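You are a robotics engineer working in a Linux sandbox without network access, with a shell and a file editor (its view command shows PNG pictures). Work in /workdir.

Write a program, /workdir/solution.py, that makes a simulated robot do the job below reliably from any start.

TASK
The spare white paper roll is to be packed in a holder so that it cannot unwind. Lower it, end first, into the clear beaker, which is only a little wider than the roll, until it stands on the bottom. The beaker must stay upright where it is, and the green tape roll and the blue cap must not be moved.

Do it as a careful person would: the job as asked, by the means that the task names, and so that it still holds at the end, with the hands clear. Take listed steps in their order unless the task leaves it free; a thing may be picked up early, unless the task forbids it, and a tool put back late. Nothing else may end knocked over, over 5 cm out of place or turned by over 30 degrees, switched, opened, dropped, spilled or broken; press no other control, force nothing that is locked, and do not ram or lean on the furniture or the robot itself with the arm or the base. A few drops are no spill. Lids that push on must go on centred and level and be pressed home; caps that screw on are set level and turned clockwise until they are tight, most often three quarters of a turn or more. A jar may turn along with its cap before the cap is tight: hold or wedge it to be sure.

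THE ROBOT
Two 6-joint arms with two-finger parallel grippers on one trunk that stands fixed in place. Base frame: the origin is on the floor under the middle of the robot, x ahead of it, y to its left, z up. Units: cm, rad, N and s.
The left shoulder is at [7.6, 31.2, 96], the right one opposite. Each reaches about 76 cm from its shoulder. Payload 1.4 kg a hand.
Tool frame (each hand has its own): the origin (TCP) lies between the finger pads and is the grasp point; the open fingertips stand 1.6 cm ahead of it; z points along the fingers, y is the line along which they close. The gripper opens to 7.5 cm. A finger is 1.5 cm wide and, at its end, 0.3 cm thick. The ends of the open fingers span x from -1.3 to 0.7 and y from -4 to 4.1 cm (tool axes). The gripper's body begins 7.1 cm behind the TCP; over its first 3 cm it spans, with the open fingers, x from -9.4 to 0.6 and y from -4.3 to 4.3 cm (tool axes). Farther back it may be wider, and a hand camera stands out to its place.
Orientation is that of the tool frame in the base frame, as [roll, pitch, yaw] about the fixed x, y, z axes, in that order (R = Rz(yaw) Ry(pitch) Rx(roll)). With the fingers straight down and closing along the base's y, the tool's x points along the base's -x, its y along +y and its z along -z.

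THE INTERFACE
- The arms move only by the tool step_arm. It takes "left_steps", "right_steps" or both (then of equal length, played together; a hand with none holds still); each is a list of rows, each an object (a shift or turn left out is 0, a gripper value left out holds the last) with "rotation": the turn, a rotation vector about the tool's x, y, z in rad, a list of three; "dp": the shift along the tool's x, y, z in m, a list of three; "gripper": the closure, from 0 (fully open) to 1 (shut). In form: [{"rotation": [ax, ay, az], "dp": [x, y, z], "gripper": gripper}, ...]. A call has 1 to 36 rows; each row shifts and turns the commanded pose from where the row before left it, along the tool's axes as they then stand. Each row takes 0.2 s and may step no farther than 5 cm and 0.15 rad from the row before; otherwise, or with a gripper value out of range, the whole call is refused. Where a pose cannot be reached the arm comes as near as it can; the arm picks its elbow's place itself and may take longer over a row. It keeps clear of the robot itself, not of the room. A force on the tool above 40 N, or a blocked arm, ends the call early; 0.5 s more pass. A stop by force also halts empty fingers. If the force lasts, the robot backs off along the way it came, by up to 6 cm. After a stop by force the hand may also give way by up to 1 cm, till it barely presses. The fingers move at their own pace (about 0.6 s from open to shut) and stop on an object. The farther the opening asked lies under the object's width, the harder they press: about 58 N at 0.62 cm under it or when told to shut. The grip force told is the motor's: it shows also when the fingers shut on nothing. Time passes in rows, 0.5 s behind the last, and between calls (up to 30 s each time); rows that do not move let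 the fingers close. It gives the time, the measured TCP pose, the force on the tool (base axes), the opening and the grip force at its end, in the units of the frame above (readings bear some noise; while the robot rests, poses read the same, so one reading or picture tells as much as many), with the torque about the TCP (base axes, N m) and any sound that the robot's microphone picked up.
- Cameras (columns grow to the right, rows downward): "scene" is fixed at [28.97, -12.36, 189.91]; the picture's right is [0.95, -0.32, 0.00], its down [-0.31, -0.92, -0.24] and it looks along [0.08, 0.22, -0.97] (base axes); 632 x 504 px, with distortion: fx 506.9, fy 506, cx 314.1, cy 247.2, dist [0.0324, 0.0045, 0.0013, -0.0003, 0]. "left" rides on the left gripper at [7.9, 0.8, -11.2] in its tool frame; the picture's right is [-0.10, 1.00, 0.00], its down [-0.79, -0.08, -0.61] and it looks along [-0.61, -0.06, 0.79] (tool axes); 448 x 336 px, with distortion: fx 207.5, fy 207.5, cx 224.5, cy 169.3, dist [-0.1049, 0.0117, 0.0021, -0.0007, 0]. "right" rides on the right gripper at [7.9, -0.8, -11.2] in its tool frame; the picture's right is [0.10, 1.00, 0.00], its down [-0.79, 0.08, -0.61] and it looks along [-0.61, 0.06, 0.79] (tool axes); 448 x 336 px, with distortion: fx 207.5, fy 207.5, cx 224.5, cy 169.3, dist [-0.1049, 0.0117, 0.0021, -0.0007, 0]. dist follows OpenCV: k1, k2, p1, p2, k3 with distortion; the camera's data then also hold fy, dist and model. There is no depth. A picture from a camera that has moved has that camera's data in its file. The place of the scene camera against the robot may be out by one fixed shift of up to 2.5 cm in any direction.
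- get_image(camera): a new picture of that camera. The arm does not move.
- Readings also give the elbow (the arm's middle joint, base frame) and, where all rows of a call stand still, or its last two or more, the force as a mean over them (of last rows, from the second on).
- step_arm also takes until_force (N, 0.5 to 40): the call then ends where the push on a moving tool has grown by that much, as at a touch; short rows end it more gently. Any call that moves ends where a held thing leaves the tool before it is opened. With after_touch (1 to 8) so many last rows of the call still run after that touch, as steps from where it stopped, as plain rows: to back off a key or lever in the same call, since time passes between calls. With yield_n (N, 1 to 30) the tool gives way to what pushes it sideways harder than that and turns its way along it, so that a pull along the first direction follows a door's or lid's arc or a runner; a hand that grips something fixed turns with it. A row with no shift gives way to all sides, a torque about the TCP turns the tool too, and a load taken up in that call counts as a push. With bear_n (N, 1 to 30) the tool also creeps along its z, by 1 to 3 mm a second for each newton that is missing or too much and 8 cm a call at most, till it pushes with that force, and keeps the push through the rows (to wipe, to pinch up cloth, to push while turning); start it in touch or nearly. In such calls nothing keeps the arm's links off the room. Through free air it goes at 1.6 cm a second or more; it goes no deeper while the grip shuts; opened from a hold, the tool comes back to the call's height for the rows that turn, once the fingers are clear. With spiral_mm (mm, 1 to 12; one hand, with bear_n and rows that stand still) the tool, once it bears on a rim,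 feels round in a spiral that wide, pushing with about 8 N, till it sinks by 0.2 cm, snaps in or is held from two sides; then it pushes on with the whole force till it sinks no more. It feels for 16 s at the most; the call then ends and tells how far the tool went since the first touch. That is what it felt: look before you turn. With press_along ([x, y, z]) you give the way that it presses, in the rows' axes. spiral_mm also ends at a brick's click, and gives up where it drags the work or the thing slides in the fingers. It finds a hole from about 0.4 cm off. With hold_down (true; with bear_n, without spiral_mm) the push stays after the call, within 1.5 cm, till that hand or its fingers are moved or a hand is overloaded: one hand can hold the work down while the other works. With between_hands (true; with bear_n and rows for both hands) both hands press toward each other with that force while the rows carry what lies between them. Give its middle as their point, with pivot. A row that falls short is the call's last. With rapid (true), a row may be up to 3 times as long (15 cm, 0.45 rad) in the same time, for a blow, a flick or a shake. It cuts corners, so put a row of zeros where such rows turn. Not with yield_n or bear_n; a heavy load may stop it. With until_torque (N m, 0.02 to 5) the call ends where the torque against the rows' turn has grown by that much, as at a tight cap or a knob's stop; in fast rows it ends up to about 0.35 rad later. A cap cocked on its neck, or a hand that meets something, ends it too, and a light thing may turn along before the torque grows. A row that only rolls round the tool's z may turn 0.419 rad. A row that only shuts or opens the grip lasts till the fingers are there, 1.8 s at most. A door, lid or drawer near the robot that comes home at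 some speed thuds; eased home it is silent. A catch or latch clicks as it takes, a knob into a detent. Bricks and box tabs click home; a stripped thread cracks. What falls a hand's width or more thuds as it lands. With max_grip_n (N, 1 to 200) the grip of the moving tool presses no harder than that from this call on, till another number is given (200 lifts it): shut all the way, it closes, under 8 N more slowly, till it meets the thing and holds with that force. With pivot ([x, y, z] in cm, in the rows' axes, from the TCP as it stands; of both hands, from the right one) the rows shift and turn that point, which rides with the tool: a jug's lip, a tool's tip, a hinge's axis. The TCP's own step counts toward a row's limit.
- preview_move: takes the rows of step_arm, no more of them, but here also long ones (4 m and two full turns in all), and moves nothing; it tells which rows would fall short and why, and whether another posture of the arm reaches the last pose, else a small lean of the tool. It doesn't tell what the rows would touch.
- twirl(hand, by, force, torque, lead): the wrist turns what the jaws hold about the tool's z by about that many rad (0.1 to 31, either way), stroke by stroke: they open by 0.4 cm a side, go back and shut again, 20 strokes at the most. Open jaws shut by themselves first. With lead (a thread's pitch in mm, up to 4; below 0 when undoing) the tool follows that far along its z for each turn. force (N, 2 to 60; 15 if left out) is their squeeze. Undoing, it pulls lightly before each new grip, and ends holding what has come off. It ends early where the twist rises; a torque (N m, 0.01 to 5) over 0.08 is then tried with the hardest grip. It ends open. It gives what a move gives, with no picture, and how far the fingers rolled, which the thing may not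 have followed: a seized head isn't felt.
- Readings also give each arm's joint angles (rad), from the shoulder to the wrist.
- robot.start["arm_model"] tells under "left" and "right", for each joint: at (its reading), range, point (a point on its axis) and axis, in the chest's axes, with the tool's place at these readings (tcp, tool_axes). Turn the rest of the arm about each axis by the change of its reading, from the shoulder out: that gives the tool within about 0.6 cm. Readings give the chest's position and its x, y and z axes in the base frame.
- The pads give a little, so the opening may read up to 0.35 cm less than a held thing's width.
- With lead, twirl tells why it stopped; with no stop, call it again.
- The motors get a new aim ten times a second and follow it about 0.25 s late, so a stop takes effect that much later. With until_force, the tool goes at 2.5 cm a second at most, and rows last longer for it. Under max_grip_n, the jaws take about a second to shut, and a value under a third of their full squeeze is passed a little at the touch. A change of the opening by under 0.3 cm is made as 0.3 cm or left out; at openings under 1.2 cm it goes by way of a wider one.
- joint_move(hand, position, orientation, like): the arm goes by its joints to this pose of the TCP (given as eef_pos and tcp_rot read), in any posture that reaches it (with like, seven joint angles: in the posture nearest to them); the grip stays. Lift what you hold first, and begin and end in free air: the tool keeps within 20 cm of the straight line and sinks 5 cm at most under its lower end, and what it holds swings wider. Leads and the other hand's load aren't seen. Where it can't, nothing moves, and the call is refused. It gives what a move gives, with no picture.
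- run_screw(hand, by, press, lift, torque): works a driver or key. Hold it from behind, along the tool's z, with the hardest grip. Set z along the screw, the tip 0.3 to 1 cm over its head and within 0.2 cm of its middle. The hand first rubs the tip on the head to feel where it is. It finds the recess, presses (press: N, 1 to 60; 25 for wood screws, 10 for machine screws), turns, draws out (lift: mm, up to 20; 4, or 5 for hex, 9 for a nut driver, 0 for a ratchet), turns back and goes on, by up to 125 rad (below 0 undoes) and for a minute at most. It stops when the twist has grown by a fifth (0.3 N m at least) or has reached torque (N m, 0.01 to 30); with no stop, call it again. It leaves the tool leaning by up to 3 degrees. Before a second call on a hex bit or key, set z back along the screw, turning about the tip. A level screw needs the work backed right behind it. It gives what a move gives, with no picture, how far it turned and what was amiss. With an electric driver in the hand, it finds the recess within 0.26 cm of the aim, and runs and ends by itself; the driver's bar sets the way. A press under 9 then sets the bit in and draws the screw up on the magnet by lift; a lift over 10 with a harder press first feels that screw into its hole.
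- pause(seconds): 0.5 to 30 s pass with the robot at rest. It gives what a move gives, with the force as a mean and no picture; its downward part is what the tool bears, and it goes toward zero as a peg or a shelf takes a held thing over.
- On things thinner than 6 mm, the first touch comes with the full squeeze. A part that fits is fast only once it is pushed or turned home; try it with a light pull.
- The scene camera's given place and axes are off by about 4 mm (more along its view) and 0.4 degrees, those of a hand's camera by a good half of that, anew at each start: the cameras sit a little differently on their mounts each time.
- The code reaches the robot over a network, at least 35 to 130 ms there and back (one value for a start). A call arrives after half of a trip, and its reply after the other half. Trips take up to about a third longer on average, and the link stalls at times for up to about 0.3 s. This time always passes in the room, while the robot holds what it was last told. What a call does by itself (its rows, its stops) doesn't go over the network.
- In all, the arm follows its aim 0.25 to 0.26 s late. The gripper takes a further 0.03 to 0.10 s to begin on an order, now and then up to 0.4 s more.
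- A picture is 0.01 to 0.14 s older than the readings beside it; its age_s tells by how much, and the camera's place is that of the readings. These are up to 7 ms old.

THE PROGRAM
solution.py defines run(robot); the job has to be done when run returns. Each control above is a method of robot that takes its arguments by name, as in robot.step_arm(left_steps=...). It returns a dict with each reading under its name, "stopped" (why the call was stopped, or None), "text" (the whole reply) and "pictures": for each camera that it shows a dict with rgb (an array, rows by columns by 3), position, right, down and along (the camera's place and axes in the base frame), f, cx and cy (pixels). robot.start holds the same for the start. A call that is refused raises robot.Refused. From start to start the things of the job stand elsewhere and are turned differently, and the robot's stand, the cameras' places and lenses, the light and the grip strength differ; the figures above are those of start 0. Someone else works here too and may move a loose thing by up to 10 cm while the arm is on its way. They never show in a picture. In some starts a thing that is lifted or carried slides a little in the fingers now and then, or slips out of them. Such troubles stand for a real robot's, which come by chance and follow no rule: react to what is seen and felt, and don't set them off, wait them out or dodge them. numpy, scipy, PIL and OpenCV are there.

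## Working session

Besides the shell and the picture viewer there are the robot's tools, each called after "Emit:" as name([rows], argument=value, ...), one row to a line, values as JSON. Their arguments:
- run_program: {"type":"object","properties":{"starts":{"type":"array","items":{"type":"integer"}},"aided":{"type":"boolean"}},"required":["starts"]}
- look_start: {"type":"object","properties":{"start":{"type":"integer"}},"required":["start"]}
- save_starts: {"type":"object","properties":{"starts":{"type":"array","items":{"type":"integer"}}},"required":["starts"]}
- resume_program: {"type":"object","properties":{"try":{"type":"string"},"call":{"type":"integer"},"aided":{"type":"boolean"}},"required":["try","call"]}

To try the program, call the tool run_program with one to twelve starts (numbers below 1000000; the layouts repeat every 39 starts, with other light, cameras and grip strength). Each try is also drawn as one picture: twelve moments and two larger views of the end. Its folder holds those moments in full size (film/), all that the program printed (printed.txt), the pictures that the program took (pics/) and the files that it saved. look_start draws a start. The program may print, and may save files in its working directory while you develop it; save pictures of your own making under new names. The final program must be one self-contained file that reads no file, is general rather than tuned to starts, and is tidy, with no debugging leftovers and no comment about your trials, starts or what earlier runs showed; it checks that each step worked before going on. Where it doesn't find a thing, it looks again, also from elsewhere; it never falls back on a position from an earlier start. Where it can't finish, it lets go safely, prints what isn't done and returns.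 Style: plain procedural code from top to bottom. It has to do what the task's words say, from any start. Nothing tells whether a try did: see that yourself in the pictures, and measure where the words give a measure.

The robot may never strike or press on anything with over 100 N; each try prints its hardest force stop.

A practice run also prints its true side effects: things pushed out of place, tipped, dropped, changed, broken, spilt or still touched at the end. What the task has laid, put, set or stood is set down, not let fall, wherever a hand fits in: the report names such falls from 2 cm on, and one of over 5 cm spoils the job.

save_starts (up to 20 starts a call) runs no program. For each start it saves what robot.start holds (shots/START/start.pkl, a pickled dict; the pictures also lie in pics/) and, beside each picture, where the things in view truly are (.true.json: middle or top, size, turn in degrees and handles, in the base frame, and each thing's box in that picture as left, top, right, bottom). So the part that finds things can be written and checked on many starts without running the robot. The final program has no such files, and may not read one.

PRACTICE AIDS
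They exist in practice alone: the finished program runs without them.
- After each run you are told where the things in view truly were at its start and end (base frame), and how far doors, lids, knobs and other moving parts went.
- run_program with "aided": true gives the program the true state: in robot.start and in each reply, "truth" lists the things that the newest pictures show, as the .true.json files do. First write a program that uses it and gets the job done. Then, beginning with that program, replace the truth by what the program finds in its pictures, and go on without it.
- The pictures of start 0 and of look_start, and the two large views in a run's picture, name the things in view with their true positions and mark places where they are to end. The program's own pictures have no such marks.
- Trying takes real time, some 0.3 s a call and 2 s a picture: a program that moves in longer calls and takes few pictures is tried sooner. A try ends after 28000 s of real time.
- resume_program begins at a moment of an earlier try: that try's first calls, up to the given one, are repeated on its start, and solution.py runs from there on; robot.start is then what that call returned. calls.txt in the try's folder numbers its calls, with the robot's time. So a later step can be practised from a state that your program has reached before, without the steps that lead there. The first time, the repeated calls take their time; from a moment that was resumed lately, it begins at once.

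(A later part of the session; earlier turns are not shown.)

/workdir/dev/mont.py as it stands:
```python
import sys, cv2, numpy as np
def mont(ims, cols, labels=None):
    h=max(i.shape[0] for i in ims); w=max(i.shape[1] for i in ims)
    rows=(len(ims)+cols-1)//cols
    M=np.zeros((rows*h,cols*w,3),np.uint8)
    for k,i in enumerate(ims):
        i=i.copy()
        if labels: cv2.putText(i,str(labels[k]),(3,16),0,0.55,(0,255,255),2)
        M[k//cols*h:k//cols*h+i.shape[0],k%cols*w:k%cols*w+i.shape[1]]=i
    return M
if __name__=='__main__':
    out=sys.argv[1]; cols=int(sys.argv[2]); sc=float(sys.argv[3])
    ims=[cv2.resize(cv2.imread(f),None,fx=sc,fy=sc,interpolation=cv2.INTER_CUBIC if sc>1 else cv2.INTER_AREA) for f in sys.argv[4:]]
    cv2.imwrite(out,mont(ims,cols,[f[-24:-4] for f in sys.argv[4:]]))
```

```bash
cd /workdir && sed -n 500,959p solution.py
```

```text
    def misfit(x):
        set_errors(arm, x * spread)
        parts = [x]
        for thing, shift in zip(things, (x * spread)[len(ERROR_SPREAD):].reshape(-1, 2)):
            thing["centre"] = thing["found"] + [*shift, 0]
        for thing, q, centre, axis in arm["sightings"]:
            position, axes = pose_at(arm, q)
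            off, ray = axes.T @ (thing["centre"] - position) - centre, centre - arm["camera"][0]
            distance, along = np.linalg.norm(ray), off @ unit(ray)
            parts += [np.arcsinh(part) for part in ((off - along * unit(ray)) / (0.06 + 0.003 * distance),
                                                    [along / (0.0006 * distance ** 2)], (axes @ axis)[:2] / 0.02)]
        return np.concatenate(parts)

    misfit(least_squares(misfit, 0 * spread).x)


def grips_roll(arm):
    return 4.8 < reading(arm, "gripper_width") < 5.9


def holds_faces(arm):
    return abs(arm["held"][1][1]) > 0.7


def check_held(arm):
    """Measure how the roll lies in the fingers; return the view, with the roll hidden."""
    if not grips_roll(arm):
        raise RuntimeError("the roll isn't in the fingers")
    view, (centre, axis) = hand_view(arm), arm["held"]
    axis, lean = ([0, arm["side"], 0], 0.015) if holds_faces(arm) else (axis * [1, 0, 1], [0.2, 0.015])
    centre, axis, score = fit_pose(outline_score, view, centre * [1, 0, 1], unit(axis), [1.2, 0.1, 1.2], lean)
    if score < 0.25:
        raise RuntimeError("the roll can't be seen in the fingers")
    arm["held"] = centre, axis
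    hide_roll(view, centre, axis)
    return view


def sight(arm, thing, shift, least):
    """Look for a thing near its place, and say whether it is there. One that stands calibrates the arm."""
    view = check_held(arm) if arm["held"] else hand_view(arm)
    expected = to_tool(arm, thing["centre"], thing["axis"])
    lean = 0.03 * shift + (0 if thing["stands"] else 0.06)
    centre, axis, score = fit_pose(thing["score"], view, *expected, shift, lean, int(2000 * (1 + shift)))
    if score < least or np.abs(centre - expected[0]).max() > 1.27 * shift:
        return False
    if thing["stands"]:
        arm["sightings"].append((thing, joints(arm), centre, axis))
        calibrate_arm(arm)
    else:
        thing["centre"], axis = from_tool(arm, centre, axis)
        thing["axis"] = unit(2 * thing["axis"] + axis)
    return True


def go_and_view(arm, target, spin, nearest=20):
    """Bring the camera, with the wrist turned by spin, to where it sees the target from well above, if it can."""
    place, camera_axes = arm["camera"]
    ray = unit(np.array([-0.5 * np.sign(spin), -0.4, 1])) @ camera_axes
    for distance in range(nearest, 60, 2):
        for pitch in range(55, 0, -5):
            position = target
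            for _ in range(4):
                axes = hand_axes(UP, outward(arm, position), pitch) @ turn(UP, spin)
                position = target - axes @ (place + distance * ray)
            if (reachable(arm, position, axes, 0.25) and lowest_point(arm, position, axes) > CLEAR_Z + 1
                    and 0.45 < -axes[2] @ ray < 0.8):
                rest(arm["other"])
                travel(arm, position, axes)
                return True
    return False


def survey(arm, thing, shifts=(5, 2.5)):
    """Look at a thing from one side after another; say whether it was seen within each of these shifts of its place."""
    seen, before = 0, list(arm["sightings"])
    for spin in (70, -70, 85, -85):
        if go_and_view(arm, thing["centre"], spin) and sight(arm, thing, shifts[seen], thing["plain_to_hand"]):
            seen += 1
        if seen == len(shifts):
            return True
    arm["sightings"] = before
    calibrate_arm(arm)
    return False


def nearer_first(arms, place):
    return sorted(arms, key=lambda arm: np.linalg.norm(place[:2] - arm["root"][:2]))


def bench_views(arms):
    """Pictures to search, each with its patch of the bench: the scene camera's first, then the hands' own."""
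    for _ in range(2):
        yield scene_view(arms), BENCH
    for spin, patch in product((80, -80), PATCHES):
        middle = np.append(np.mean(patch, axis=1), BENCH_Z + 5)
        arm = nearer_first(arms, middle)[0]
        if go_and_view(arm, middle, spin, 26):
            view, (position, axes) = hand_view(arm), tool_pose(arm)
            view["position"], view["axes"] = position + axes @ view["position"], view["axes"] @ axes.T
            yield view, patch


def locate(arms, kinds):
    """Find a thing on the bench and make sure of it by a close look with the nearer hand."""
    for view, patch in bench_views(arms):
        by_hand = patch != BENCH
        for kind in kinds:
            centre, axis, score = scan_bench(kind, view, patch, 2 if by_hand else 0.01)
            if score < kind["plain_to_hand" if by_hand else "plain"]:
                continue
            centre[2] = kind["z"]
            thing = {**kind, "found": centre, "centre": centre, "doubt": 3 if by_hand else kind["doubt"],
                     "axis": UP if kind["stands"] else unit(axis * [1, 1, 0])}
            if survey(nearer_first(arms, centre)[0], thing):
                return thing
    raise RuntimeError(f"the {kinds[0]['name']} can't be found")


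# The kinds of things: how each is scored, its height and possible axes, the step of the search, the scores at which it
# counts as seen by the scene camera and by a hand's, and the doubt about the place where it was first found.
BEAKER = {"name": "beaker", "score": beaker_score, "z": RIM_Z, "axes": [UP], "stands": True,
          "step": 0.4, "plain": 0.8, "plain_to_hand": 1.5, "doubt": 0.5}
STANDING_ROLL = {"name": "roll", "score": roll_score, "z": BENCH_Z + ROLL_H / 2, "axes": [UP], "stands": True,
                 "step": 0.7, "plain": 1.55, "plain_to_hand": 1.15, "doubt": 3}
LYING_ROLL = {**STANDING_ROLL, "z": BENCH_Z + ROLL_R, "axes": [turn(UP, yaw)[0] for yaw in range(0, 180, 20)],
              "stands": False, "plain": 1.05, "plain_to_hand": 1.0}


# ---------------------------------------------------------------- planning

def grip_pose(centre, axis, forward, grip):
    """The tool's pose for a grip on the end of the roll that the axis points to, or on both its faces."""
    pitch, depth, past = grip
    if grip in FACE_GRIPS:
        forward, axis, _ = basis(axis, forward).T
    axes = hand_axes(axis, forward, pitch)
    return centre + (ROLL_H / 2 - depth) * axis + past * basis(axis, forward)[:, 0] - axes @ TIP, axes


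def grip_depth(held):
    return ROLL_H / 2 - (TIP - held[0]) @ held[1]


def grip_pitch(held):
    return np.degrees(np.arctan2(-held[1][2], -held[1][0]))


def planned_hold(grip):
    """The roll's centre and axis in the tool frame with this grip."""
    position, axes = grip_pose(np.zeros(3), UP, np.array([1.0, 0.0, 0.0]), grip)
    return -axes.T @ position, axes.T @ UP


def lowering_pose(arm, held, rim, gap):
    """The tool's pose with the fingers this far over the rim and the roll as true as the reach allows; or None."""
    forward = outward(arm, rim)
    options = [(tilt, back) for tilt in range(-3, 17) for back in (0, 0.15, 0.3)]
    for tilt, back in sorted(options, key=lambda option: abs(option[0]) + 25 * option[1]):
        axis = turn(np.cross(UP, forward), -tilt) @ UP
        axes = basis(axis, forward) @ basis(held[1], UP).T
        foot = axes @ held[0] - ROLL_H / 2 * axis
        height = gap - (FINGER_UNDERSIDE @ axes[2]).min()
        ahead = max(-height - foot[2], 0) * np.tan(np.radians(tilt)) - back
        position = rim + ahead * forward - foot * [1, 1, 0] + height * UP
        if abs(ahead) < 0.31 and reachable(arm, position, axes) and lowest_point(arm, position, axes) > BENCH_Z:
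            return position, axes
    return None


def can_lower(arm, held, rim):
    """Whether the arm gets the roll, held like this, over the beaker and well down into it."""
    return (grip_depth(held) < END_GRIP + 0.35 and grip_pitch(held) < 60
            and all(lowering_pose(arm, held, rim, gap) for gap in (6, WIDEST_GAP)))


def lowering_grips(arm, rim):
    """The grips with which the arm can lower the roll into the beaker, steepest first."""
    grips = []
    for pitch in range(42, 2, -2):
        held = planned_hold((pitch, END_GRIP, 0.2))
        axes = basis(UP, outward(arm, rim)) @ basis(held[1], UP).T
        spare = min(pitch / 12 - 0.6, 1.2)
        if reachable(arm, rim + spare * outward(arm, rim) + ROLL_H / 2 * UP - axes @ held[0], axes):
            grips.append((pitch, END_GRIP, 0.2))
    flat = [(2, END_GRIP - 0.15, past) for past in (0.2, 0, -0.25, -0.5)]
    grips += [grip for grip in flat if lowering_pose(arm, planned_hold(grip), rim + 0.3 * outward(arm, rim), RIM_GAP)]
    return grips or [grip for grip in flat[-1:] if can_lower(arm, planned_hold(grip), rim)]


def room_from_beaker(position, axes, rim):
    points = position + HAND_BALLS[:, :3] @ axes.T - rim
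    beside, above = np.hypot(points[:, 0], points[:, 1]) - BEAKER_R - 0.4, points[:, 2]
    return (np.hypot(np.maximum(beside, 0), np.maximum(above, 0)) - HAND_BALLS[:, 3]).min()


def plan_pick(arm, roll, rim, view):
    """The roll's end, the direction and the grip to pick it up with, if possible one that serves for lowering too."""
    if roll["stands"]:
        grips = [grip for grip in lowering_grips(arm, rim) if grip[0] > 36] + CARRYING_GRIPS
        plans = [(UP, turn(UP, heading) @ outward(arm, roll["centre"]), grip)
                 for grip in grips for heading in (0, -15, 15, -30, 30, -50, 50)]
    else:
        ends = roll["axis"], -roll["axis"]
        plans = [(end, np.cross(UP, end), grip) for grip in FACE_GRIPS for end in ends]
        plans += [(end, turn(end, lean) @ -UP, grip) for grip in WALL_GRIPS for lean in (0, -15, 15) for end in ends]
    for room, plan in product((2.5, 1.0, 0.2), plans):
        position, axes = grip_pose(roll["centre"], *plan)
        path = [position + shift for shift in (0.8 * outward(arm, position), 2 * UP, -6 * axes[:, 2])]
        camera = position + axes @ arm["camera"][0]
        if (all(reachable(arm, point, axes) and room_from_beaker(point, axes, rim) > room for point in path)
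                and (camera[2] > BENCH_Z + 5.7 or clutter(view, [camera]) < 0.2)):
            return plan
    return None


# ---------------------------------------------------------------- the steps

def wake(arms):
    """Raise the hands straight up, bring them to rest and calibrate their cameras."""
    for arm in arms:
        position, axes = tool_pose(arm)
        rise = max(RIM_Z + 1 - position[2], 0)
        count = int(rise / 2.5) + 1
        play(arm, [{"dp": (axes.T @ UP * rise / count / 100).tolist(), "gripper": 0}] * count)
        take_aim(arm)
        move(arm, position * [1, 1, 0] + (BENCH_Z + 23) * UP, hand_axes(UP, outward(arm, position), 60))
        rest(arm)
        calibrate_camera(arm)


def close_in(arm, roll, forward, grip):
    """Bring the open fingers round the roll by sight and grip it."""
    for back in (6, 3, 0, 0, 0, 0):
        position, axes = grip_pose(roll["centre"], roll["axis"], forward, grip)
        settle(arm, position - back * axes[:, 2], axes, 0.1 + 0.07 * back)
        if not sight(arm, roll, 0.7 + 0.15 * back, 0.1 + 0.045 * back):
            raise RuntimeError("the roll isn't where it was expected")
        off = grip_pose(roll["centre"], roll["axis"], forward, grip)[0] - tool_pose(arm)[0]
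        if np.linalg.norm(off) < 0.25 and abs(off @ roll["axis"]) < 0.15:
            break
    set_opening(arm, 6)
    set_opening(arm, 0)
    if not grips_roll(arm):
        raise RuntimeError("the fingers missed the roll")
    arm["held"] = to_tool(arm, roll["centre"], roll["axis"] * np.sign(grip[0]))


def pick(arm, roll, axis, forward, grip):
    roll["axis"], roll["score"] = axis, outline_score
    position, axes = grip_pose(roll["centre"], axis, forward, grip)
    travel(arm, position + 6 * UP - 6 * axes[:, 2], axes)
    close_in(arm, roll, forward, grip)
    rise_clear(arm)
    check_held(arm)


def hand_over(giver, taker, rim):
    """Pass the roll in the air: the other hand takes its free end, if it can with a grip for lowering."""
    way = ON_END if holds_faces(giver) else HEAD_ON if 35 < grip_pitch(giver["held"]) < 62 else CROSSWISE
    grips = [grip for grip in lowering_grips(taker, rim) if grip[0] < 35 and (way == HEAD_ON or grip[2] > 0)]
    grip = grips[0] if grips and way != CROSSWISE else PASSING_GRIP
    *place, twist = way
    centre, axis, forward = np.array(place) * [1, giver["side"], 1]
    axes = basis(-unit(axis), turn(unit(axis), twist * giver["side"]) @ -forward) @ basis(giver["held"][1], UP).T
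    rest(taker)
    travel(giver, centre - axes @ giver["held"][0], axes)
    check_held(giver)
    centre, gripped_end = from_tool(giver, *giver["held"])
    score = roll_score if way == CROSSWISE else outline_score
    roll = {**LYING_ROLL, "score": score, "centre": centre, "axis": -gripped_end}
    position, axes = grip_pose(centre, roll["axis"], forward, grip)
    travel(taker, position + 2 * axis - 6 * axes[:, 2], axes)
    try:
        if not sight(taker, roll, 3, 0.4):
            raise RuntimeError("the roll can't be seen in the other hand")
        close_in(taker, roll, forward, grip)
    except RuntimeError:
        let_go(taker)
        rest(taker)
        raise
    let_go(giver)
    rest(giver)
    check_held(taker)


def let_go(arm):
    """Open the fingers and draw them back."""
    set_opening(arm, 7.5)
    arm["held"] = None
    position, axes = tool_pose(arm)
    for back in (3, 6.5):
        move(arm, position - back * axes[:, 2], axes)


def lower_to(arm, rim, gap, within):
    pose = lowering_pose(arm, arm["held"], rim, gap)
    if pose is None:
        raise RuntimeError("the beaker is out of reach")
    settle(arm, *pose, within)


def descend(arm, rim):
    """Go down in short steps until the fingers are at the rim, or as near to it as the arm reaches."""
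    gaps = np.arange(RIM_GAP, WIDEST_GAP, 0.2)
    last = next((gap for gap in gaps if lowering_pose(arm, arm["held"], rim, gap)), WIDEST_GAP)
    for gap in np.arange(last + 0.5, ROLL_H - grip_depth(arm["held"]) + 1, 0.7)[::-1]:
        lower_to(arm, rim, gap, [0.15, 0.15, 0.45])
    lower_to(arm, rim, last, 0.15)


def insert(arm, rim):
    """Get the roll into the beaker; where it catches, lift it and try a little farther out or nearer."""
    sag, above = arm["sag"], tool_pose(arm)
    for shift in (0, 0.35, -0.35):
        try:
            return descend(arm, rim + shift * outward(arm, rim))
        except RuntimeError as trouble:
            print(f"Trouble at the beaker: {trouble}.")
            arm["sag"] = sag
            move(arm, *above)
            check_held(arm)
    raise RuntimeError("the roll doesn't go into the beaker")


def lower_in(arm, beaker):
    """Lower the roll into the beaker until the fingers are at the rim, and let it go."""
    # A nearly level hand sees the rim edge on, and only faintly.
    if grip_pitch(arm["held"]) < 20 and not survey(arm, beaker, [1.2]):
        raise RuntimeError("the beaker isn't where it was expected")
    rest(arm["other"])
    hover = lowering_pose(arm, arm["held"], beaker["centre"], 6)
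    if hover is None:
        raise RuntimeError("the beaker is out of reach")
    travel(arm, hover[0] + 1.5 * UP - 7 * outward(arm, hover[0]), hover[1])
    check_held(arm)
    lower_to(arm, beaker["centre"], ROLL_H - grip_depth(arm["held"]) + 1.4, 0.5)
    if not sight(arm, beaker, 0.9, 0.5 + grip_pitch(arm["held"]) / 70):
        raise RuntimeError("the beaker isn't where it was expected")
    insert(arm, beaker["centre"])
    set_opening(arm, 6.2)
    set_opening(arm, 4.2)
    if grips_roll(arm):
        raise RuntimeError("the roll doesn't slide down")
    arm["held"] = None
    rise_clear(arm)
    set_opening(arm, 7.5)


def check_packed(arm, beaker):
    """Make sure that the roll stands on the bottom of the upright beaker."""
    sunk = RIM_Z - FLOOR_Z - ROLL_H / 2
    for spin in (70, -70, 85):
        go_and_view(arm, beaker["centre"], spin)
        view = hand_view(arm)
        rim, axis, rim_fit = fit_pose(beaker_score, view, *to_tool(arm, beaker["centre"], UP), 1.5, 0.05)
        centre, _, roll_fit = fit_pose(roll_score, view, rim - sunk * axis, axis, 1.5, 0.1)
        if rim_fit > 0.9 and roll_fit > 0.95 and abs((rim - centre) @ axis - sunk) < 1.3:
            return
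    raise RuntimeError("the roll can't be seen on the bottom of the beaker")


def holder(arms):
    return next((arm for arm in arms if arm["held"]), None)


def put_down(arms):
    """Set the roll down on the barest piece of the bench that the arm reaches."""
    arm, view, options = holder(arms), scene_view(arms), []
    centre, axis = arm["held"]
    pitch = 55 if holds_faces(arm) else np.clip(grip_pitch(arm["held"]), 28, 55)
    for spot in (np.array([x, y, BENCH_Z]) for x in range(52, 72, 2) for y in range(-12, 32, 2)):
        forward = outward(arm, spot)
        axes = hand_axes(UP, forward, pitch)
        upright = abs(axes[2] @ axis)
        position = spot + (ROLL_H / 2 * upright + ROLL_R * np.sqrt(1 - upright ** 2)) * UP - axes @ centre
        if reachable(arm, position + 4 * UP, axes):
            options.append((clutter(view, [spot - back * forward for back in (-3, 3, 9, 14)]), position, axes))
    _, position, axes = min(options, key=lambda option: option[0])
    travel(arm, position + 10 * UP - 4 * outward(arm, position), axes)
    for height in (4, 1, 0, 0):
        move(arm, position + height * UP, axes)
    let_go(arm)


def withdraw(arms):
    """Take both hands clear of the bench; one that still has the roll keeps it."""
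    for arm in arms:
        play(arm, [{}])
        if not (arm["held"] and grips_roll(arm)):
            arm["held"] = None
            set_opening(arm, 7.5)
        rise_clear(arm)
        take_aim(arm)
        rest(arm)


def fetch_roll(arms, beaker):
    """Pick the roll up from the bench, unless it is in the beaker; return the arm that was used."""
    view = scene_view(arms)
    roll = locate(arms, [STANDING_ROLL, LYING_ROLL])
    near, far = nearer_first(arms, roll["found"])
    if np.linalg.norm((roll["centre"] - beaker["centre"])[:2]) < 3:
        return near
    for arm in (near, far):
        plan = (arm is near or survey(arm, roll)) and plan_pick(arm, roll, beaker["centre"], view)
        if plan:
            pick(arm, roll, *plan)
            return arm
    raise RuntimeError("the roll can't be reached")


def pack_roll(arms):
    """One go at the whole job, from wherever the roll now is."""
    for arm in arms:
        arm["sightings"] = []
        calibrate_arm(arm)
    beaker = locate(arms, [BEAKER])
    near, far = nearer_first(arms, beaker["found"])
    if not (near["held"] and can_lower(near, near["held"], beaker["centre"])):
        survey(far, beaker)
    arm = holder(arms) or fetch_roll(arms, beaker)
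    for _ in range(3):
        if not arm["held"] or can_lower(arm, arm["held"], beaker["centre"]):
            break
        if not any(lowering_grips(hand, beaker["centre"]) for hand in arms):
            raise RuntimeError("the beaker is out of reach")
        hand_over(arm, arm["other"], beaker["centre"])
        arm = arm["other"]
    if arm["held"]:
        lower_in(arm, beaker)
    check_packed(arm, beaker)
    rest(arm)


def attempt(step, arms, times=1):
    """Try a step up to so many times, and say whether it went through."""
    for _ in range(times):
        try:
            step(arms)
            return True
        except (RuntimeError, arms[0]["robot"].Refused) as trouble:
            print(f"Trouble: {trouble}.")
    return False


def run(robot):
    arms = [new_arm(robot, "left", 1), new_arm(robot, "right", -1)]
    arms[0]["other"], arms[1]["other"] = arms[::-1]
    if attempt(wake, arms, 3):
        for _ in range(ATTEMPTS):
            if attempt(pack_roll, arms):
                print("Done: the roll stands on the bottom of the beaker.")
                return
            attempt(withdraw, arms, 3)
        if holder(arms):
            attempt(put_down, arms)
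            attempt(withdraw, arms, 3)
    print("Not done: the roll doesn't stand in the beaker.")
```

Emit:
run_program(starts=[1026,1027,1028,1029,1030,1031,1032,1033,1034,1035,1036,1037])

```text
start 1026: the program ran to its end; ended at 341 s after 119 calls; force stops 0; side effects: none; picture: runs/038_start1026/film.png
truly, at the start (base frame, cm): paper roll middle [61.0, 14.4, 92.8], turned -151.0 degrees; lab beaker middle [78.0, -4.1, 94.7], turned -27.0 degrees; insulating tape middle [78.5, 9.8, 90.9], turned -14.0 degrees; cap middle [73.0, 21.5, 91.3], turned -90.0 degrees
truly, at the end (base frame, cm): paper roll middle [78.3, -4.4, 93.2], turned -25.0 degrees; lab beaker middle [78.0, -4.1, 94.7], turned -26.0 degrees; insulating tape middle [78.5, 9.8, 90.9], turned -14.0 degrees; cap middle [73.0, 21.5, 91.3], turned -90.0 degrees; blue crate middle [60.5, -63.5, 95.2], turned -90.0 degrees
Done: the roll stands on the bottom of the beaker.

start 1027: the program ran to its end; ended at 314 s after 102 calls; force stops 0; side effects: none; picture: runs/038_start1027/film.png
truly, at the start (base frame, cm): paper roll middle [66.3, 14.5, 92.8], turned -103.0 degrees; lab beaker middle [68.0, -16.9, 94.7], turned -124.0 degrees; insulating tape middle [66.7, 3.7, 90.9], turned -72.0 degrees; cap middle [59.9, 21.5, 91.3], turned -90.0 degrees; blue crate middle [60.5, -63.5, 95.2], turned -90.0 degrees
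truly, at the end (base frame, cm): paper roll middle [67.6, -17.1, 93.2], turned -85.0 degrees; lab beaker middle [67.9, -16.9, 94.7], turned -124.0 degrees; insulating tape middle [66.7, 3.7, 90.9], turned -72.0 degrees; cap middle [59.9, 21.5, 91.3], turned -90.0 degrees; blue crate middle [60.5, -63.5, 95.2], turned -90.0 degrees
Done: the roll stands on the bottom of the beaker.

start 1028: the program ran to its end; ended at 333 s after 110 calls; force stops 0; side effects: none; picture: runs/038_start1028/film.png
truly, at the start (base frame, cm): paper roll middle [59.8, 20.6, 92.8], turned 103.0 degrees; lab beaker middle [80.3, -8.6, 94.7], turned -115.0 degrees; insulating tape middle [80.6, 25.4, 90.9], turned 169.0 degrees; cap middle [68.5, 21.5, 91.3], turned -90.0 degrees
truly, at the end (base frame, cm): paper roll middle [80.1, -9.0, 93.2], turned 83.0 degrees; lab beaker middle [80.3, -8.6, 94.7], turned -115.0 degrees; insulating tape middle [80.6, 25.4, 90.9], turned 169.0 degrees; cap middle [68.5, 21.5, 91.3], turned -90.0 degrees; blue crate middle [60.5, -63.5, 95.2], turned -90.0 degrees
Done: the roll stands on the bottom of the beaker.

start 1029: the program ran to its end; ended at 317 s after 108 calls; force stops 0; side effects: none; picture: runs/038_start1029/film.png
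truly, at the start (base frame, cm): paper roll middle [55.4, 9.9, 92.8], turned 153.0 degrees; lab beaker middle [66.6, 3.6, 94.7], turned 15.0 degrees; insulating tape middle [75.3, 17.3, 90.9], turned 80.0 degrees; cap middle [63.0, 26.4, 91.3], turned -90.0 degrees; blue crate middle [60.5, -53.5, 95.2], turned -90.0 degrees
truly, at the end (base frame, cm): paper roll middle [66.7, 3.6, 93.2], turned 37.0 degrees; lab beaker middle [66.7, 3.6, 94.7], turned 15.0 degrees; insulating tape middle [75.3, 17.3, 90.9], turned 80.0 degrees; cap middle [63.0, 26.4, 91.3], turned -90.0 degrees; blue crate middle [60.5, -53.5, 95.2], turned -90.0 degrees
Done: the roll stands on the bottom of the beaker.

start 1030: the program ran to its end; ended at 312 s after 101 calls; force stops 0; side effects: none; picture: runs/038_start1030/film.png
truly, at the start (base frame, cm): paper roll middle [60.8, 28.9, 92.8], turned -161.0 degrees; lab beaker middle [67.0, -5.9, 94.7], turned -58.0 degrees; insulating tape middle [74.6, 37.0, 90.9], turned 100.0 degrees; cap middle [67.0, 36.5, 91.3], turned -90.0 degrees; blue crate middle [55.5, -48.5, 95.2], turned -90.0 degrees
truly, at the end (base frame, cm): paper roll middle [66.7, -6.2, 93.2], turned 4.0 degrees; lab beaker middle [66.9, -6.0, 94.7], turned -58.0 degrees; insulating tape middle [74.6, 37.0, 90.9], turned 100.0 degrees; cap middle [67.0, 36.5, 91.3], turned -90.0 degrees; blue crate middle [55.5, -48.5, 95.2], turned -90.0 degrees
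Done: the roll stands on the bottom of the beaker.

start 1031: the program ran to its end; ended at 225 s after 77 calls; force stops 0; side effects: none; picture: runs/038_start1031/film.png
truly, at the start (base frame, cm): paper roll middle [58.2, 21.4, 92.8], turned -84.0 degrees; lab beaker middle [57.8, 9.8, 94.7], turned -163.0 degrees; insulating tape middle [48.9, 28.5, 90.9], turned 115.0 degrees; cap middle [51.0, 41.5, 91.3], turned -90.0 degrees; blue crate middle [55.5, -43.5, 95.2], turned -90.0 degrees
truly, at the end (base frame, cm): paper roll middle [57.8, 9.0, 93.2], turned -98.0 degrees; lab beaker middle [58.0, 9.2, 94.7], turned -175.0 degrees; insulating tape middle [48.9, 28.5, 90.9], turned 115.0 degrees; cap middle [51.0, 41.5, 91.3], turned -90.0 degrees; blue crate middle [55.5, -43.5, 95.2], turned -90.0 degrees
Done: the roll stands on the bottom of the beaker.

start 1032: the program ran to its end; ended at 343 s after 115 calls; force stops 0; side effects: none; picture: runs/038_start1032/film.png
truly, at the start (base frame, cm): paper roll middle [53.9, 12.9, 92.8], turned -42.0 degrees; lab beaker middle [71.4, 1.2, 94.7], turned -145.0 degrees; insulating tape middle [71.5, 29.8, 90.9], turned 15.0 degrees; cap middle [63.0, 23.1, 91.3], turned -90.0 degrees; blue crate middle [60.5, -43.5, 95.2], turned -90.0 degrees
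truly, at the end (base frame, cm): paper roll middle [71.4, 1.0, 93.2], turned -130.0 degrees; lab beaker middle [71.4, 1.4, 94.7], turned -149.0 degrees; insulating tape middle [71.5, 29.8, 90.9], turned 15.0 degrees; cap middle [63.0, 23.1, 91.3], turned -90.0 degrees; blue crate middle [60.5, -43.5, 95.2], turned -90.0 degrees
Done: the roll stands on the bottom of the beaker.

start 1033: the program ran to its end; ended at 316 s after 105 calls; force stops 0; side effects: none; picture: runs/038_start1033/film.png
truly, at the start (base frame, cm): paper roll middle [65.9, 24.8, 92.8], turned -131.0 degrees; lab beaker middle [67.5, 5.6, 94.7], turned 153.0 degrees; insulating tape middle [74.7, 25.4, 90.9], turned -176.0 degrees; cap middle [67.8, 36.5, 91.3], turned -90.0 degrees; blue crate middle [55.5, -48.5, 95.2], turned -90.0 degrees
truly, at the end (base frame, cm): paper roll middle [67.5, 5.9, 93.2], turned -24.0 degrees; lab beaker middle [67.5, 5.6, 94.7], turned 153.0 degrees; insulating tape middle [74.7, 25.4, 90.9], turned -176.0 degrees; cap middle [67.8, 36.5, 91.3], turned -90.0 degrees; blue crate middle [55.5, -48.5, 95.2], turned -90.0 degrees
Done: the roll stands on the bottom of the beaker.

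start 1034: the program ran to its end; ended at 710 s after 228 calls; force stops 0; side effects: none; picture: runs/038_start1034/film.png
truly, at the start (base frame, cm): paper roll middle [61.8, 8.4, 92.8], turned 8.0 degrees; lab beaker middle [79.8, -7.6, 94.7], turned 26.0 degrees; insulating tape middle [76.0, 13.9, 90.9], turned 164.0 degrees; cap middle [68.0, 27.7, 91.3], turned -90.0 degrees
truly, at the end (base frame, cm): paper roll middle [80.1, -7.8, 93.2], turned 167.0 degrees; lab beaker middle [79.8, -7.6, 94.7], turned 26.0 degrees; insulating tape middle [76.0, 13.9, 90.9], turned 164.0 degrees; cap middle [68.0, 27.7, 91.3], turned -90.0 degrees
Trouble: the left arm was stopped: stopped in row 6 (left hand): the held thing left the tool; the commanded pose is now the measured one.
Trouble: the left arm was stopped: stopped in row 7 (left hand): the held thing left the tool; the commanded pose is now the measured one.
Trouble at the beaker: the beaker is out of reach.
Trouble at the beaker: the beaker is out of reach.
Done: the roll stands on the bottom of the beaker.

start 1035: the program ran to its end; ended at 319 s after 103 calls; force stops 0; side effects: none; picture: runs/038_start1035/film.png
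truly, at the start (base frame, cm): paper roll middle [62.4, 21.1, 92.8], turned -87.0 degrees; lab beaker middle [69.4, -14.1, 94.7], turned 104.0 degrees; insulating tape middle [78.4, 2.7, 90.9], turned 116.0 degrees; cap middle [73.8, 21.5, 91.3], turned -90.0 degrees
truly, at the end (base frame, cm): paper roll middle [69.1, -14.0, 93.2], turned -88.0 degrees; lab beaker middle [69.4, -14.1, 94.7], turned 104.0 degrees; insulating tape middle [78.4, 2.7, 90.9], turned 116.0 degrees; cap middle [73.8, 21.5, 91.3], turned -90.0 degrees; blue crate middle [60.5, -63.5, 95.2], turned -90.0 degrees
Done: the roll stands on the bottom of the beaker.

start 1036: the program ran to its end; ended at 424 s after 139 calls; force stops 0; side effects: none; picture: runs/038_start1036/film.png
truly, at the start (base frame, cm): paper roll middle [65.4, 19.4, 92.8], turned 120.0 degrees; lab beaker middle [76.2, -3.2, 94.7], turned 55.0 degrees; insulating tape middle [85.6, 22.8, 90.9], turned -118.0 degrees; cap middle [75.5, 26.5, 91.3], turned -90.0 degrees
truly, at the end (base frame, cm): paper roll middle [77.3, -2.4, 93.2], turned 71.0 degrees; lab beaker middle [76.9, -2.7, 94.7], turned 38.0 degrees; insulating tape middle [85.6, 22.8, 90.9], turned -118.0 degrees; cap middle [75.5, 26.5, 91.3], turned -90.0 degrees; blue crate middle [65.5, -58.5, 95.2], turned -90.0 degrees
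Trouble: the right hand doesn't get to its place.
Done: the roll stands on the bottom of the beaker.

start 1037: the program ran to its end; ended at 228 s after 71 calls; force stops 0; side effects: none; picture: runs/038_start1037/film.png
truly, at the start (base frame, cm): paper roll middle [56.3, 21.9, 92.8], turned -14.0 degrees; lab beaker middle [54.1, -2.2, 94.7], turned -170.0 degrees; insulating tape middle [78.3, 39.3, 90.9], turned 75.0 degrees; cap middle [63.0, 38.6, 91.3], turned -90.0 degrees; blue crate middle [60.5, -53.5, 95.2], turned -90.0 degrees
truly, at the end (base frame, cm): paper roll middle [53.9, -2.3, 93.2], turned -39.0 degrees; lab beaker middle [54.1, -2.2, 94.7], turned -170.0 degrees; insulating tape middle [78.3, 39.3, 90.9], turned 75.0 degrees; cap middle [63.0, 38.6, 91.3], turned -90.0 degrees; blue crate middle [60.5, -53.5, 95.2], turned -90.0 degrees
Done: the roll stands on the bottom of the beaker.
```

View /workdir/runs/038_start1036/film.png

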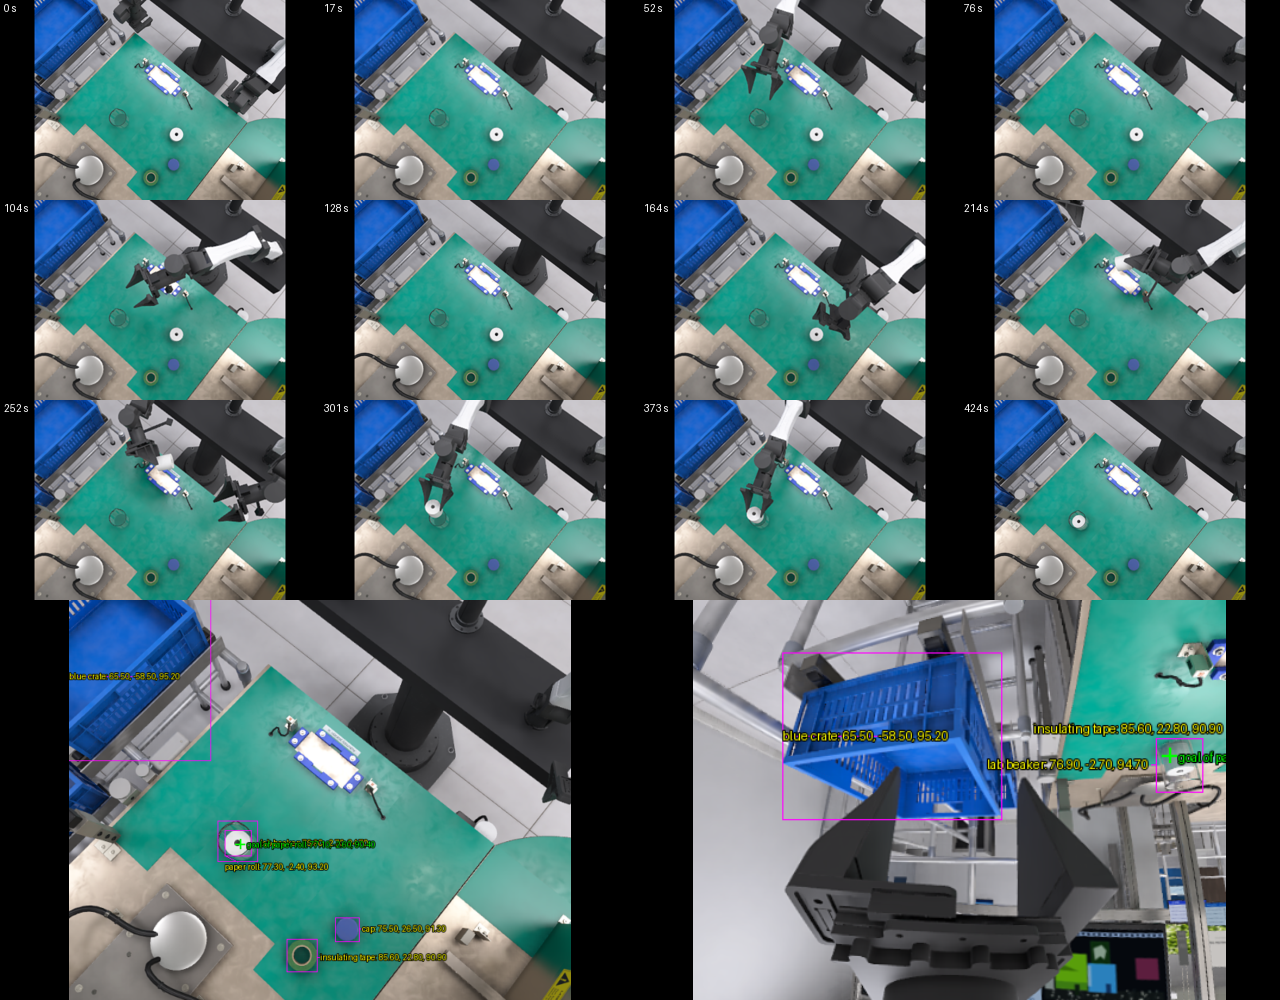

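```bash
cd /workdir && ls runs/038_start1036 runs/038_start1036/pics | head -80; cat runs/038_start1036/calls.txt | cut -c1-200 | tail -75
```

```text
runs/038_start1036:
calls.txt
film
film.png
pics
printed.txt
solution.py

runs/038_start1036/pics:
000_left.json
000_left.png
000_right.json
000_right.png
000_scene.json
000_scene.png
008_left.json
008_left.png
015_right.json
015_right.png
016_scene.json
016_scene.png
023_right.json
023_right.png
028_right.json
028_right.png
041_left.json
041_left.png
045_left.json
045_left.png
052_scene.json
052_scene.png
053_scene.json
053_scene.png
057_left.json
057_left.png
061_left.json
061_left.png
067_left.json
067_left.png
069_left.json
069_left.png
072_left.json
072_left.png
077_left.json
077_left.png
082_left.json
082_left.png
086_right.json
086_right.png
089_right.json
089_right.png
091_right.json
091_right.png
095_right.json
095_right.png
107_right.json
107_right.png
111_right.json
111_right.png
115_right.json
115_right.png
128_scene.json
128_scene.png
132_right.json
132_right.png
135_right.json
135_right.png
139_right.json
139_right.png
142_right.json
142_right.png
146_right.json
146_right.png
166_right.json
166_right.png
65 221.5 s get_image
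66 225.7 s step_arm
67 225.8 s get_image
68 229.4 s step_arm
69 229.5 s get_image
70 233.1 s step_arm
71 234.2 s step_arm
72 235.4 s step_arm
73 235.5 s get_image
74 237.7 s step_arm
75 238.9 s step_arm
76 240.1 s step_arm
77 242.1 s step_arm
78 244.2 s step_arm
79 252.0 s step_arm
80 253.2 s step_arm
81 261.0 s step_arm
82 262.0 s step_arm
83 262.1 s get_image
84 268.7 s step_arm
85 274.2 s step_arm
86 274.3 s get_image
87 281.3 s step_arm
88 285.4 s step_arm
89 285.4 s get_image
90 292.7 s step_arm
91 293.8 s step_arm
92 294.6 s step_arm
93 295.7 s step_arm
94 296.7 s step_arm
95 297.5 s joint_move
96 298.3 s step_arm
97 299.9 s step_arm
98 300.8 s joint_move
99 306.7 s step_arm
100 312.1 s step_arm
101 312.2 s get_image
102 323.6 s step_arm
103 329.6 s step_arm
104 329.7 s get_image
105 337.5 s step_arm
106 342.8 s step_arm
107 342.9 s get_image
108 349.9 s step_arm
109 354.8 s step_arm
110 354.8 s get_image
111 361.9 s step_arm
112 365.9 s step_arm
113 366.0 s get_image
114 373.0 s step_arm
115 374.1 s step_arm
116 374.1 s get_image
117 378.3 s step_arm
118 379.3 s step_arm
119 380.6 s step_arm
120 381.6 s step_arm
121 382.6 s step_arm
122 384.0 s step_arm
123 385.0 s step_arm
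124 386.2 s step_arm
125 387.4 s step_arm
126 388.6 s step_arm
127 389.9 s step_arm
128 390.9 s step_arm
129 392.1 s step_arm
130 393.3 s step_arm
131 395.1 s step_arm
132 396.3 s step_arm
133 399.6 s step_arm
134 403.0 s step_arm
135 403.1 s get_image
136 412.9 s step_arm
137 414.3 s step_arm
138 422.4 s step_arm
139 423.6 s step_arm
```

```bash
cd /workdir && cat dev/wrap.py; echo ------; cat dev/inj4.py; echo -----; cat dev/bmove.py; echo ----; cat dev/show.py; ls dev
```

```text
# ================= development wrapper =================
import pickle as _pk, traceback as _tb
np.set_printoptions(precision=2, suppress=True, linewidth=200)
_LOG = []; _S = {"truth": {}, "pic": None, "arm": None}
class _Spy:
    def __init__(s, r):
        s._r = r; s.start = dict(r.start); s.Refused = r.Refused
        if r.start["time"] > 1: s.start["pictures"] = {c: r.get_image(camera=c)["pictures"][c] for c in ("left", "right")}
    def __getattr__(s, n):
        f = getattr(s._r, n)
        def g(**k):
            r = f(**k)
            if n == "get_image":
                _S["truth"] = {t["name"]: t for t in r.get("truth", [])}; _S["pic"] = r["pictures"][k["camera"]]; _S["cam"] = k["camera"]
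                if k["camera"] == "scene": _LOG.append(dict(kind="scene", cam="scene", pic=_S["pic"], truth=_S["truth"]))
            else:
                _S["t"] = r.get("time")
                if "reach" in r["text"]: print("   !! reach", [l for l in r["text"].split("\n") if "reach" in l])
                if r.get("stopped"): print("   !! stopped", r["stopped"])
                snd = [l for l in r["text"].split("\n") if "sound" in l.lower() or "thud" in l]
                if snd: print("   !! sound", snd)
            return r
        return g
def _true(kind):
    T = _S["truth"]
    if kind in ("roll_score", "outline_score") and "paper roll" in T: return np.array(T["paper roll"]["centre"], float) + [0, 0, .03]
    if kind == "beaker_score" and "lab beaker" in T:
        b = T["lab beaker"]; y = np.radians(b["yaw"]); return np.array(b["centre"]) + [.2 * np.cos(y), .2 * np.sin(y), 4.8]
def _wrap(name, after=None, before=None):
    f = globals()[name]
    def g(*a, **k):
        if before: before(*a, **k)
        r = f(*a, **k)
        if after: after(r, *a, **k)
        return r
    globals()[name] = g
_wrap("hand_view", lambda r, arm, *a: _S.update(arm=arm))
def _fit(r, score, view, centre, axis, shift, lean, tries=0):
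    if tries == 1000: return
    t = _true(score.__name__); arm = _S["arm"]; hand = _S["cam"] != "scene"
    w, wa = from_tool(arm, *r[:2]) if hand else r[:2]
    p, pa = from_tool(arm, centre, axis) if hand else (centre, axis)
    print(f"  fit#{len(_LOG)} {_S['cam']} {score.__name__[:4]} s={r[2]:.2f} at", w, "moved", w - p, "daxis", wa - pa, "err", None if t is None else w - t)
    _LOG.append(dict(kind=score.__name__.replace("outline", "roll"), cam=_S["cam"], pic=_S["pic"], pos=view["position"], axes=view["axes"], clear=view["clear"] > .5, prior=(centre, axis, shift, lean), fit=r, truth=_S["truth"],
                     q=joints(arm) if hand else None, errors=(arm["errors"].copy(), arm["drift"], arm["origin"]) if hand else None, held=arm["held"] if hand else None, true=t))
_wrap("fit_pose", _fit)
def _scan(r, kind, view, *a):
    score = kind["score"]
    t = _true(score.__name__); print(f"  scan#{len(_LOG)}", score.__name__, r[0], r[1], "s=%.2f" % r[2], "err", None if t is None else r[0] - t)
    _LOG.append(dict(kind=score.__name__, cam=_S["cam"], pic=_S["pic"], pos=view["position"], axes=view["axes"], clear=view["clear"] > .5, prior=None, fit=r, truth=_S["truth"], true=t))
_wrap("scan_bench", _scan)
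_wrap("calibrate_arm", lambda r, arm: print("     errors", np.degrees(arm["errors"][:6]), "drift", arm["drift"], "origin", arm["origin"] - arm["root"], "thing", arm["sightings"] and arm["sightings"][-1][0]["centre"]))
_E = []
_wrap("move", lambda r, arm, p, a: _E.append(tool_pose(arm)[0] - p))
_wrap("settle", lambda r, arm, p, a, w=0: print("  settle", p, [round(float(np.linalg.norm(e)), 2) for e in _E], "first", _E[0], "last", _E[-1], "F", reading(arm, "force"), "q3 %.2f" % joints(arm)[2], "pitch %.1f" % np.degrees(np.arcsin(-a[2, 2]))), lambda *a: _E.clear())
_settle = settle
def settle(arm, p, a, w):
    try: return _settle(arm, p, a, w)
    except RuntimeError:
        print("  FAILED settle", p, np.array(_E).round(2).tolist(), "F", reading(arm, "force"), "q", joints(arm), "goal", joints_for(arm, p, a), "aim", arm["aim"], "sag", arm["sag"] * 1000); raise
_wrap("check_held", lambda r, arm: print("  held", arm["name"], arm["held"][0], "pitch %.1f depth %.2f w" % (grip_pitch(arm["held"]), grip_depth(arm["held"])), reading(arm, "gripper_width"), "t", _S["t"]))
_wrap("plan_pick", lambda r, *a: print("  plan", r and (r[1], r[2])))
_wrap("sight", lambda r, arm, thing, *a: r or print("  !! not seen", thing["name"], a, "#", len(_LOG) - 1))
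_wrap("calibrate_camera", lambda r, arm: print("  camera", arm["camera"][0]))
def _opening(arm, w):
    if w == 6.2 and "truth" in arm["robot"].start:
        v = hand_view(arm); r, b = _true("roll_score"), _true("beaker_score")
        _LOG.append(dict(kind="none", cam=_S["cam"], pic=_S["pic"], pos=v["position"], axes=v["axes"], truth=_S["truth"], q=joints(arm), held=arm["held"], true=r))
        if r is not None and b is not None: print("  RELEASE roll-rim", r - b, "tilts", _S["truth"]["paper roll"]["tilt"], _S["truth"]["lab beaker"]["tilt"], "fall %.1f" % (r[2] - 93.25), "meant", from_tool(arm, *arm["held"])[0] - arm["sightings"][-1][0]["centre"], "depth %.2f" % grip_depth(arm["held"]))
_wrap("set_opening", lambda r, arm, w: print("  opening", w, reading(arm, "gripper_width")), _opening)
for _n in ("pick", "hand_over", "survey", "lower_in", "close_in", "check_packed", "put_down", "withdraw", "locate", "descend"):
    _wrap(_n, None, lambda *a, _n=_n: print("==", _n, _S.get("t"), a[3] if _n == "close_in" else ""))
ATTEMPTS = 7
_run = run
def run(robot):
    import io, contextlib, sys
    out = io.StringIO()
    with contextlib.redirect_stdout(out):
        try: _run(_Spy(robot))
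        except Exception: _tb.print_exc(file=sys.stdout)
    open("out.txt", "w").write(out.getvalue())
    print("\n".join(l[:150] for l in out.getvalue().split("\n") if any(k in l for k in ("RELEASE", "TROUBLE", "!!", "Error", "plan", "close_in", "Trouble", "Done", "Not done"))))
    _pk.dump(_LOG, open("log.pkl", "wb"))
------

# ---- trace the descent
def _trace(tag, arm):
    if "truth" not in arm["robot"].start or not _S.get("tracing"): return
    T = {t["name"]: t for t in arm["robot"].get_image(camera=arm["name"])["truth"]}
    b, r = T.get("lab beaker"), T.get("paper roll")
    print("  TRACE", tag, "beaker", b and (b["centre"], b["yaw"], b["tilt"]), "roll", r and (r["centre"], r["tilt"]), "tool", tool_pose(arm)[0], "F", reading(arm, "force"))
_wrap("descend", None, lambda *a: _S.update(tracing=True))
_wrap("check_packed", None, lambda *a: _S.update(tracing=False))
_wrap("move_joints", lambda r, arm, *a: _trace("move", arm))
_wrap("set_opening", lambda r, arm, w: _trace("open %s" % w, arm))
-----
import pickle,glob,sys,re,numpy as np
for r in sorted(sum([glob.glob(f'/workdir/runs/{p}*/log.pkl') for p in sys.argv[1:]],[])):
    L=pickle.load(open(r,'rb'))
    B=[(k,e['kind'],np.array(e['truth']['lab beaker']['centre'])) for k,e in enumerate(L) if 'lab beaker' in e['truth']]
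    rel=[b for b in B if b[1]=='none']
    if not rel: continue
    t=[l for l in open(r.replace('log.pkl','out.txt')) if 'RELEASE' in l][-1].strip()
    s=[l for l in open(r.replace('log.pkl','out.txt')).read().split('RELEASE')[0].split('\n') if 'settle' in l][-1]
    print(r.split('/')[-2],'before %.1f after %.1f'%(np.linalg.norm(rel[-1][2]-B[0][2]),np.linalg.norm(B[-1][2]-rel[-1][2])),t[8:],s[s.find('F ['):])
----
import sys,pickle;sys.path.insert(0,'dev')
from core import *
from mont import mont
def view_of(e):
    v=make_view(e['pic']);v['position'],v['axes']=e['pos'],e['axes']
    if 'clear' in e:v['clear']=e['clear'].astype(np.float32)
    return v
def outline(v,kind,c,a):
    c,a=c[None],a[None];near,side,rise,away=facing_camera(v,c,a);ang=np.linspace(-np.pi,np.pi,41)[None];s=np.linspace(0,1,10)[:,None]
    if kind=='roll_score':
        half=np.arccos(np.minimum(ROLL_R/away,.999));t=np.linspace(-1,1,17)
        A,B=[ring(c+k*a*ROLL_H/2,near,side,ROLL_R,half*t)[0] for k in(-1,1)]
        return np.vstack([A,B,A[0]*s+B[0]*(1-s),A[-1]*s+B[-1]*(1-s)])
    e=ring(c,near,side,BEAKER_R,np.arccos(np.minimum(BEAKER_R/away,.999))*[-1,1])[0]
    return np.vstack([ring(c,near,side,BEAKER_R,ang)[0],e[0]-9*s*a,e[1]-9*s*a])
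def tile(e,fit=None,size=440,full=False):
    v=view_of(e);rgb=e['pic']['rgb'][...,::-1];fit=fit or e.get('fit')
    if fit is None or full: ctr,half=np.array([224,168.]),224
    if fit is not None:
        px=project(v,outline(v,e['kind'],fit[0],fit[1]))
        if not full: ctr=(px.min(0)+px.max(0))/2;half=max((px.max(0)-px.min(0)).max()*.5+25,45)
    S=size/2/half;M=np.array([[S,0,size/2-S*ctr[0]],[0,S,size/2-S*ctr[1]]])
    im=cv2.warpAffine(np.ascontiguousarray(rgb),M,(size,size),flags=cv2.INTER_CUBIC)
    if fit is not None:
        for p in px@M[:,:2].T+M[:,2]: cv2.circle(im,(int(p[0]*8),int(p[1]*8)),10,(0,0,255),-1,cv2.LINE_AA,3)
    return im
if __name__=='__main__':
    import glob
    ims=[];lab=[];full='-f' in sys.argv
    for a in [a for a in sys.argv[1:] if a!='-f']:
        run,ks=a.split(':');L=pickle.load(open(glob.glob(f'runs/{run}/log.pkl')[0],'rb'))
        for k in (range(len(L)) if ks=='' else map(int,ks.split(','))): ims.append(tile(L[k],full=full));lab.append(f'{run[-8:]} #{k}')
    cv2.imwrite('dev/m.png',mont(ims,min(4,len(ims)),lab))
X.pkl
b.png
b1.py
b2.py
b3.py
b4.py
b5.py
b6.py
b7.py
bench.py
bmove.py
build.sh
c.txt
core.py
core_v1.py
core_v2.py
core_v3.py
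core_v4.py
core_v5.py
core_v6.py
core_v7.py
core_v8.py
crops.py
e1.py
e2.py
e3.py
e4.py
e5.py
e6.py
e7.py
f.txt
f1.py
f2.py
f3.py
f4.py
geo.py
held.pkl
held_old.pkl
held_sharp.pkl
held_sharp0.pkl
held_sharp8.pkl
held_sil+h.pkl
held_sil.pkl
ho.py
inj1.py
inj2.py
inj3.py
inj4.py
j1.py
k2.py
k3.py
k4.py
kin.py
lib.py
m.png
m2.png
mont.py
moved.py
o1.txt
o2.txt
q1.py
q10.py
q11.py
q12.py
q13.py
q14.py
q15.py
q16.py
q17.py
q18.py
q19.py
q2.py
q20.py
q21.py
q22.py
q23.py
q24.py
q25.py
q26.py
q27.py
q28.py
q29.py
q3.py
q30.py
q31.py
q32.pkl
q32.py
q33.py
q34.py
q35.py
q36.py
q37.py
q38.pkl
q38.py
q39.py
q4.py
q40.py
q41.py
q42.py
q43.py
q44.py
q45.py
q5.py
q6.py
q7.py
q8.py
q9.py
r.png
ref0.pkl
ref1.pkl
rep.sh
show.py
sight.pkl
slides.py
survey.pkl
t_hand.py
t_scene.py
t_view.py
vis.py
wrap.py
wrap_v1.py
wrap_v2.py
x1.py
x2.py
x3.py
x4.py
```

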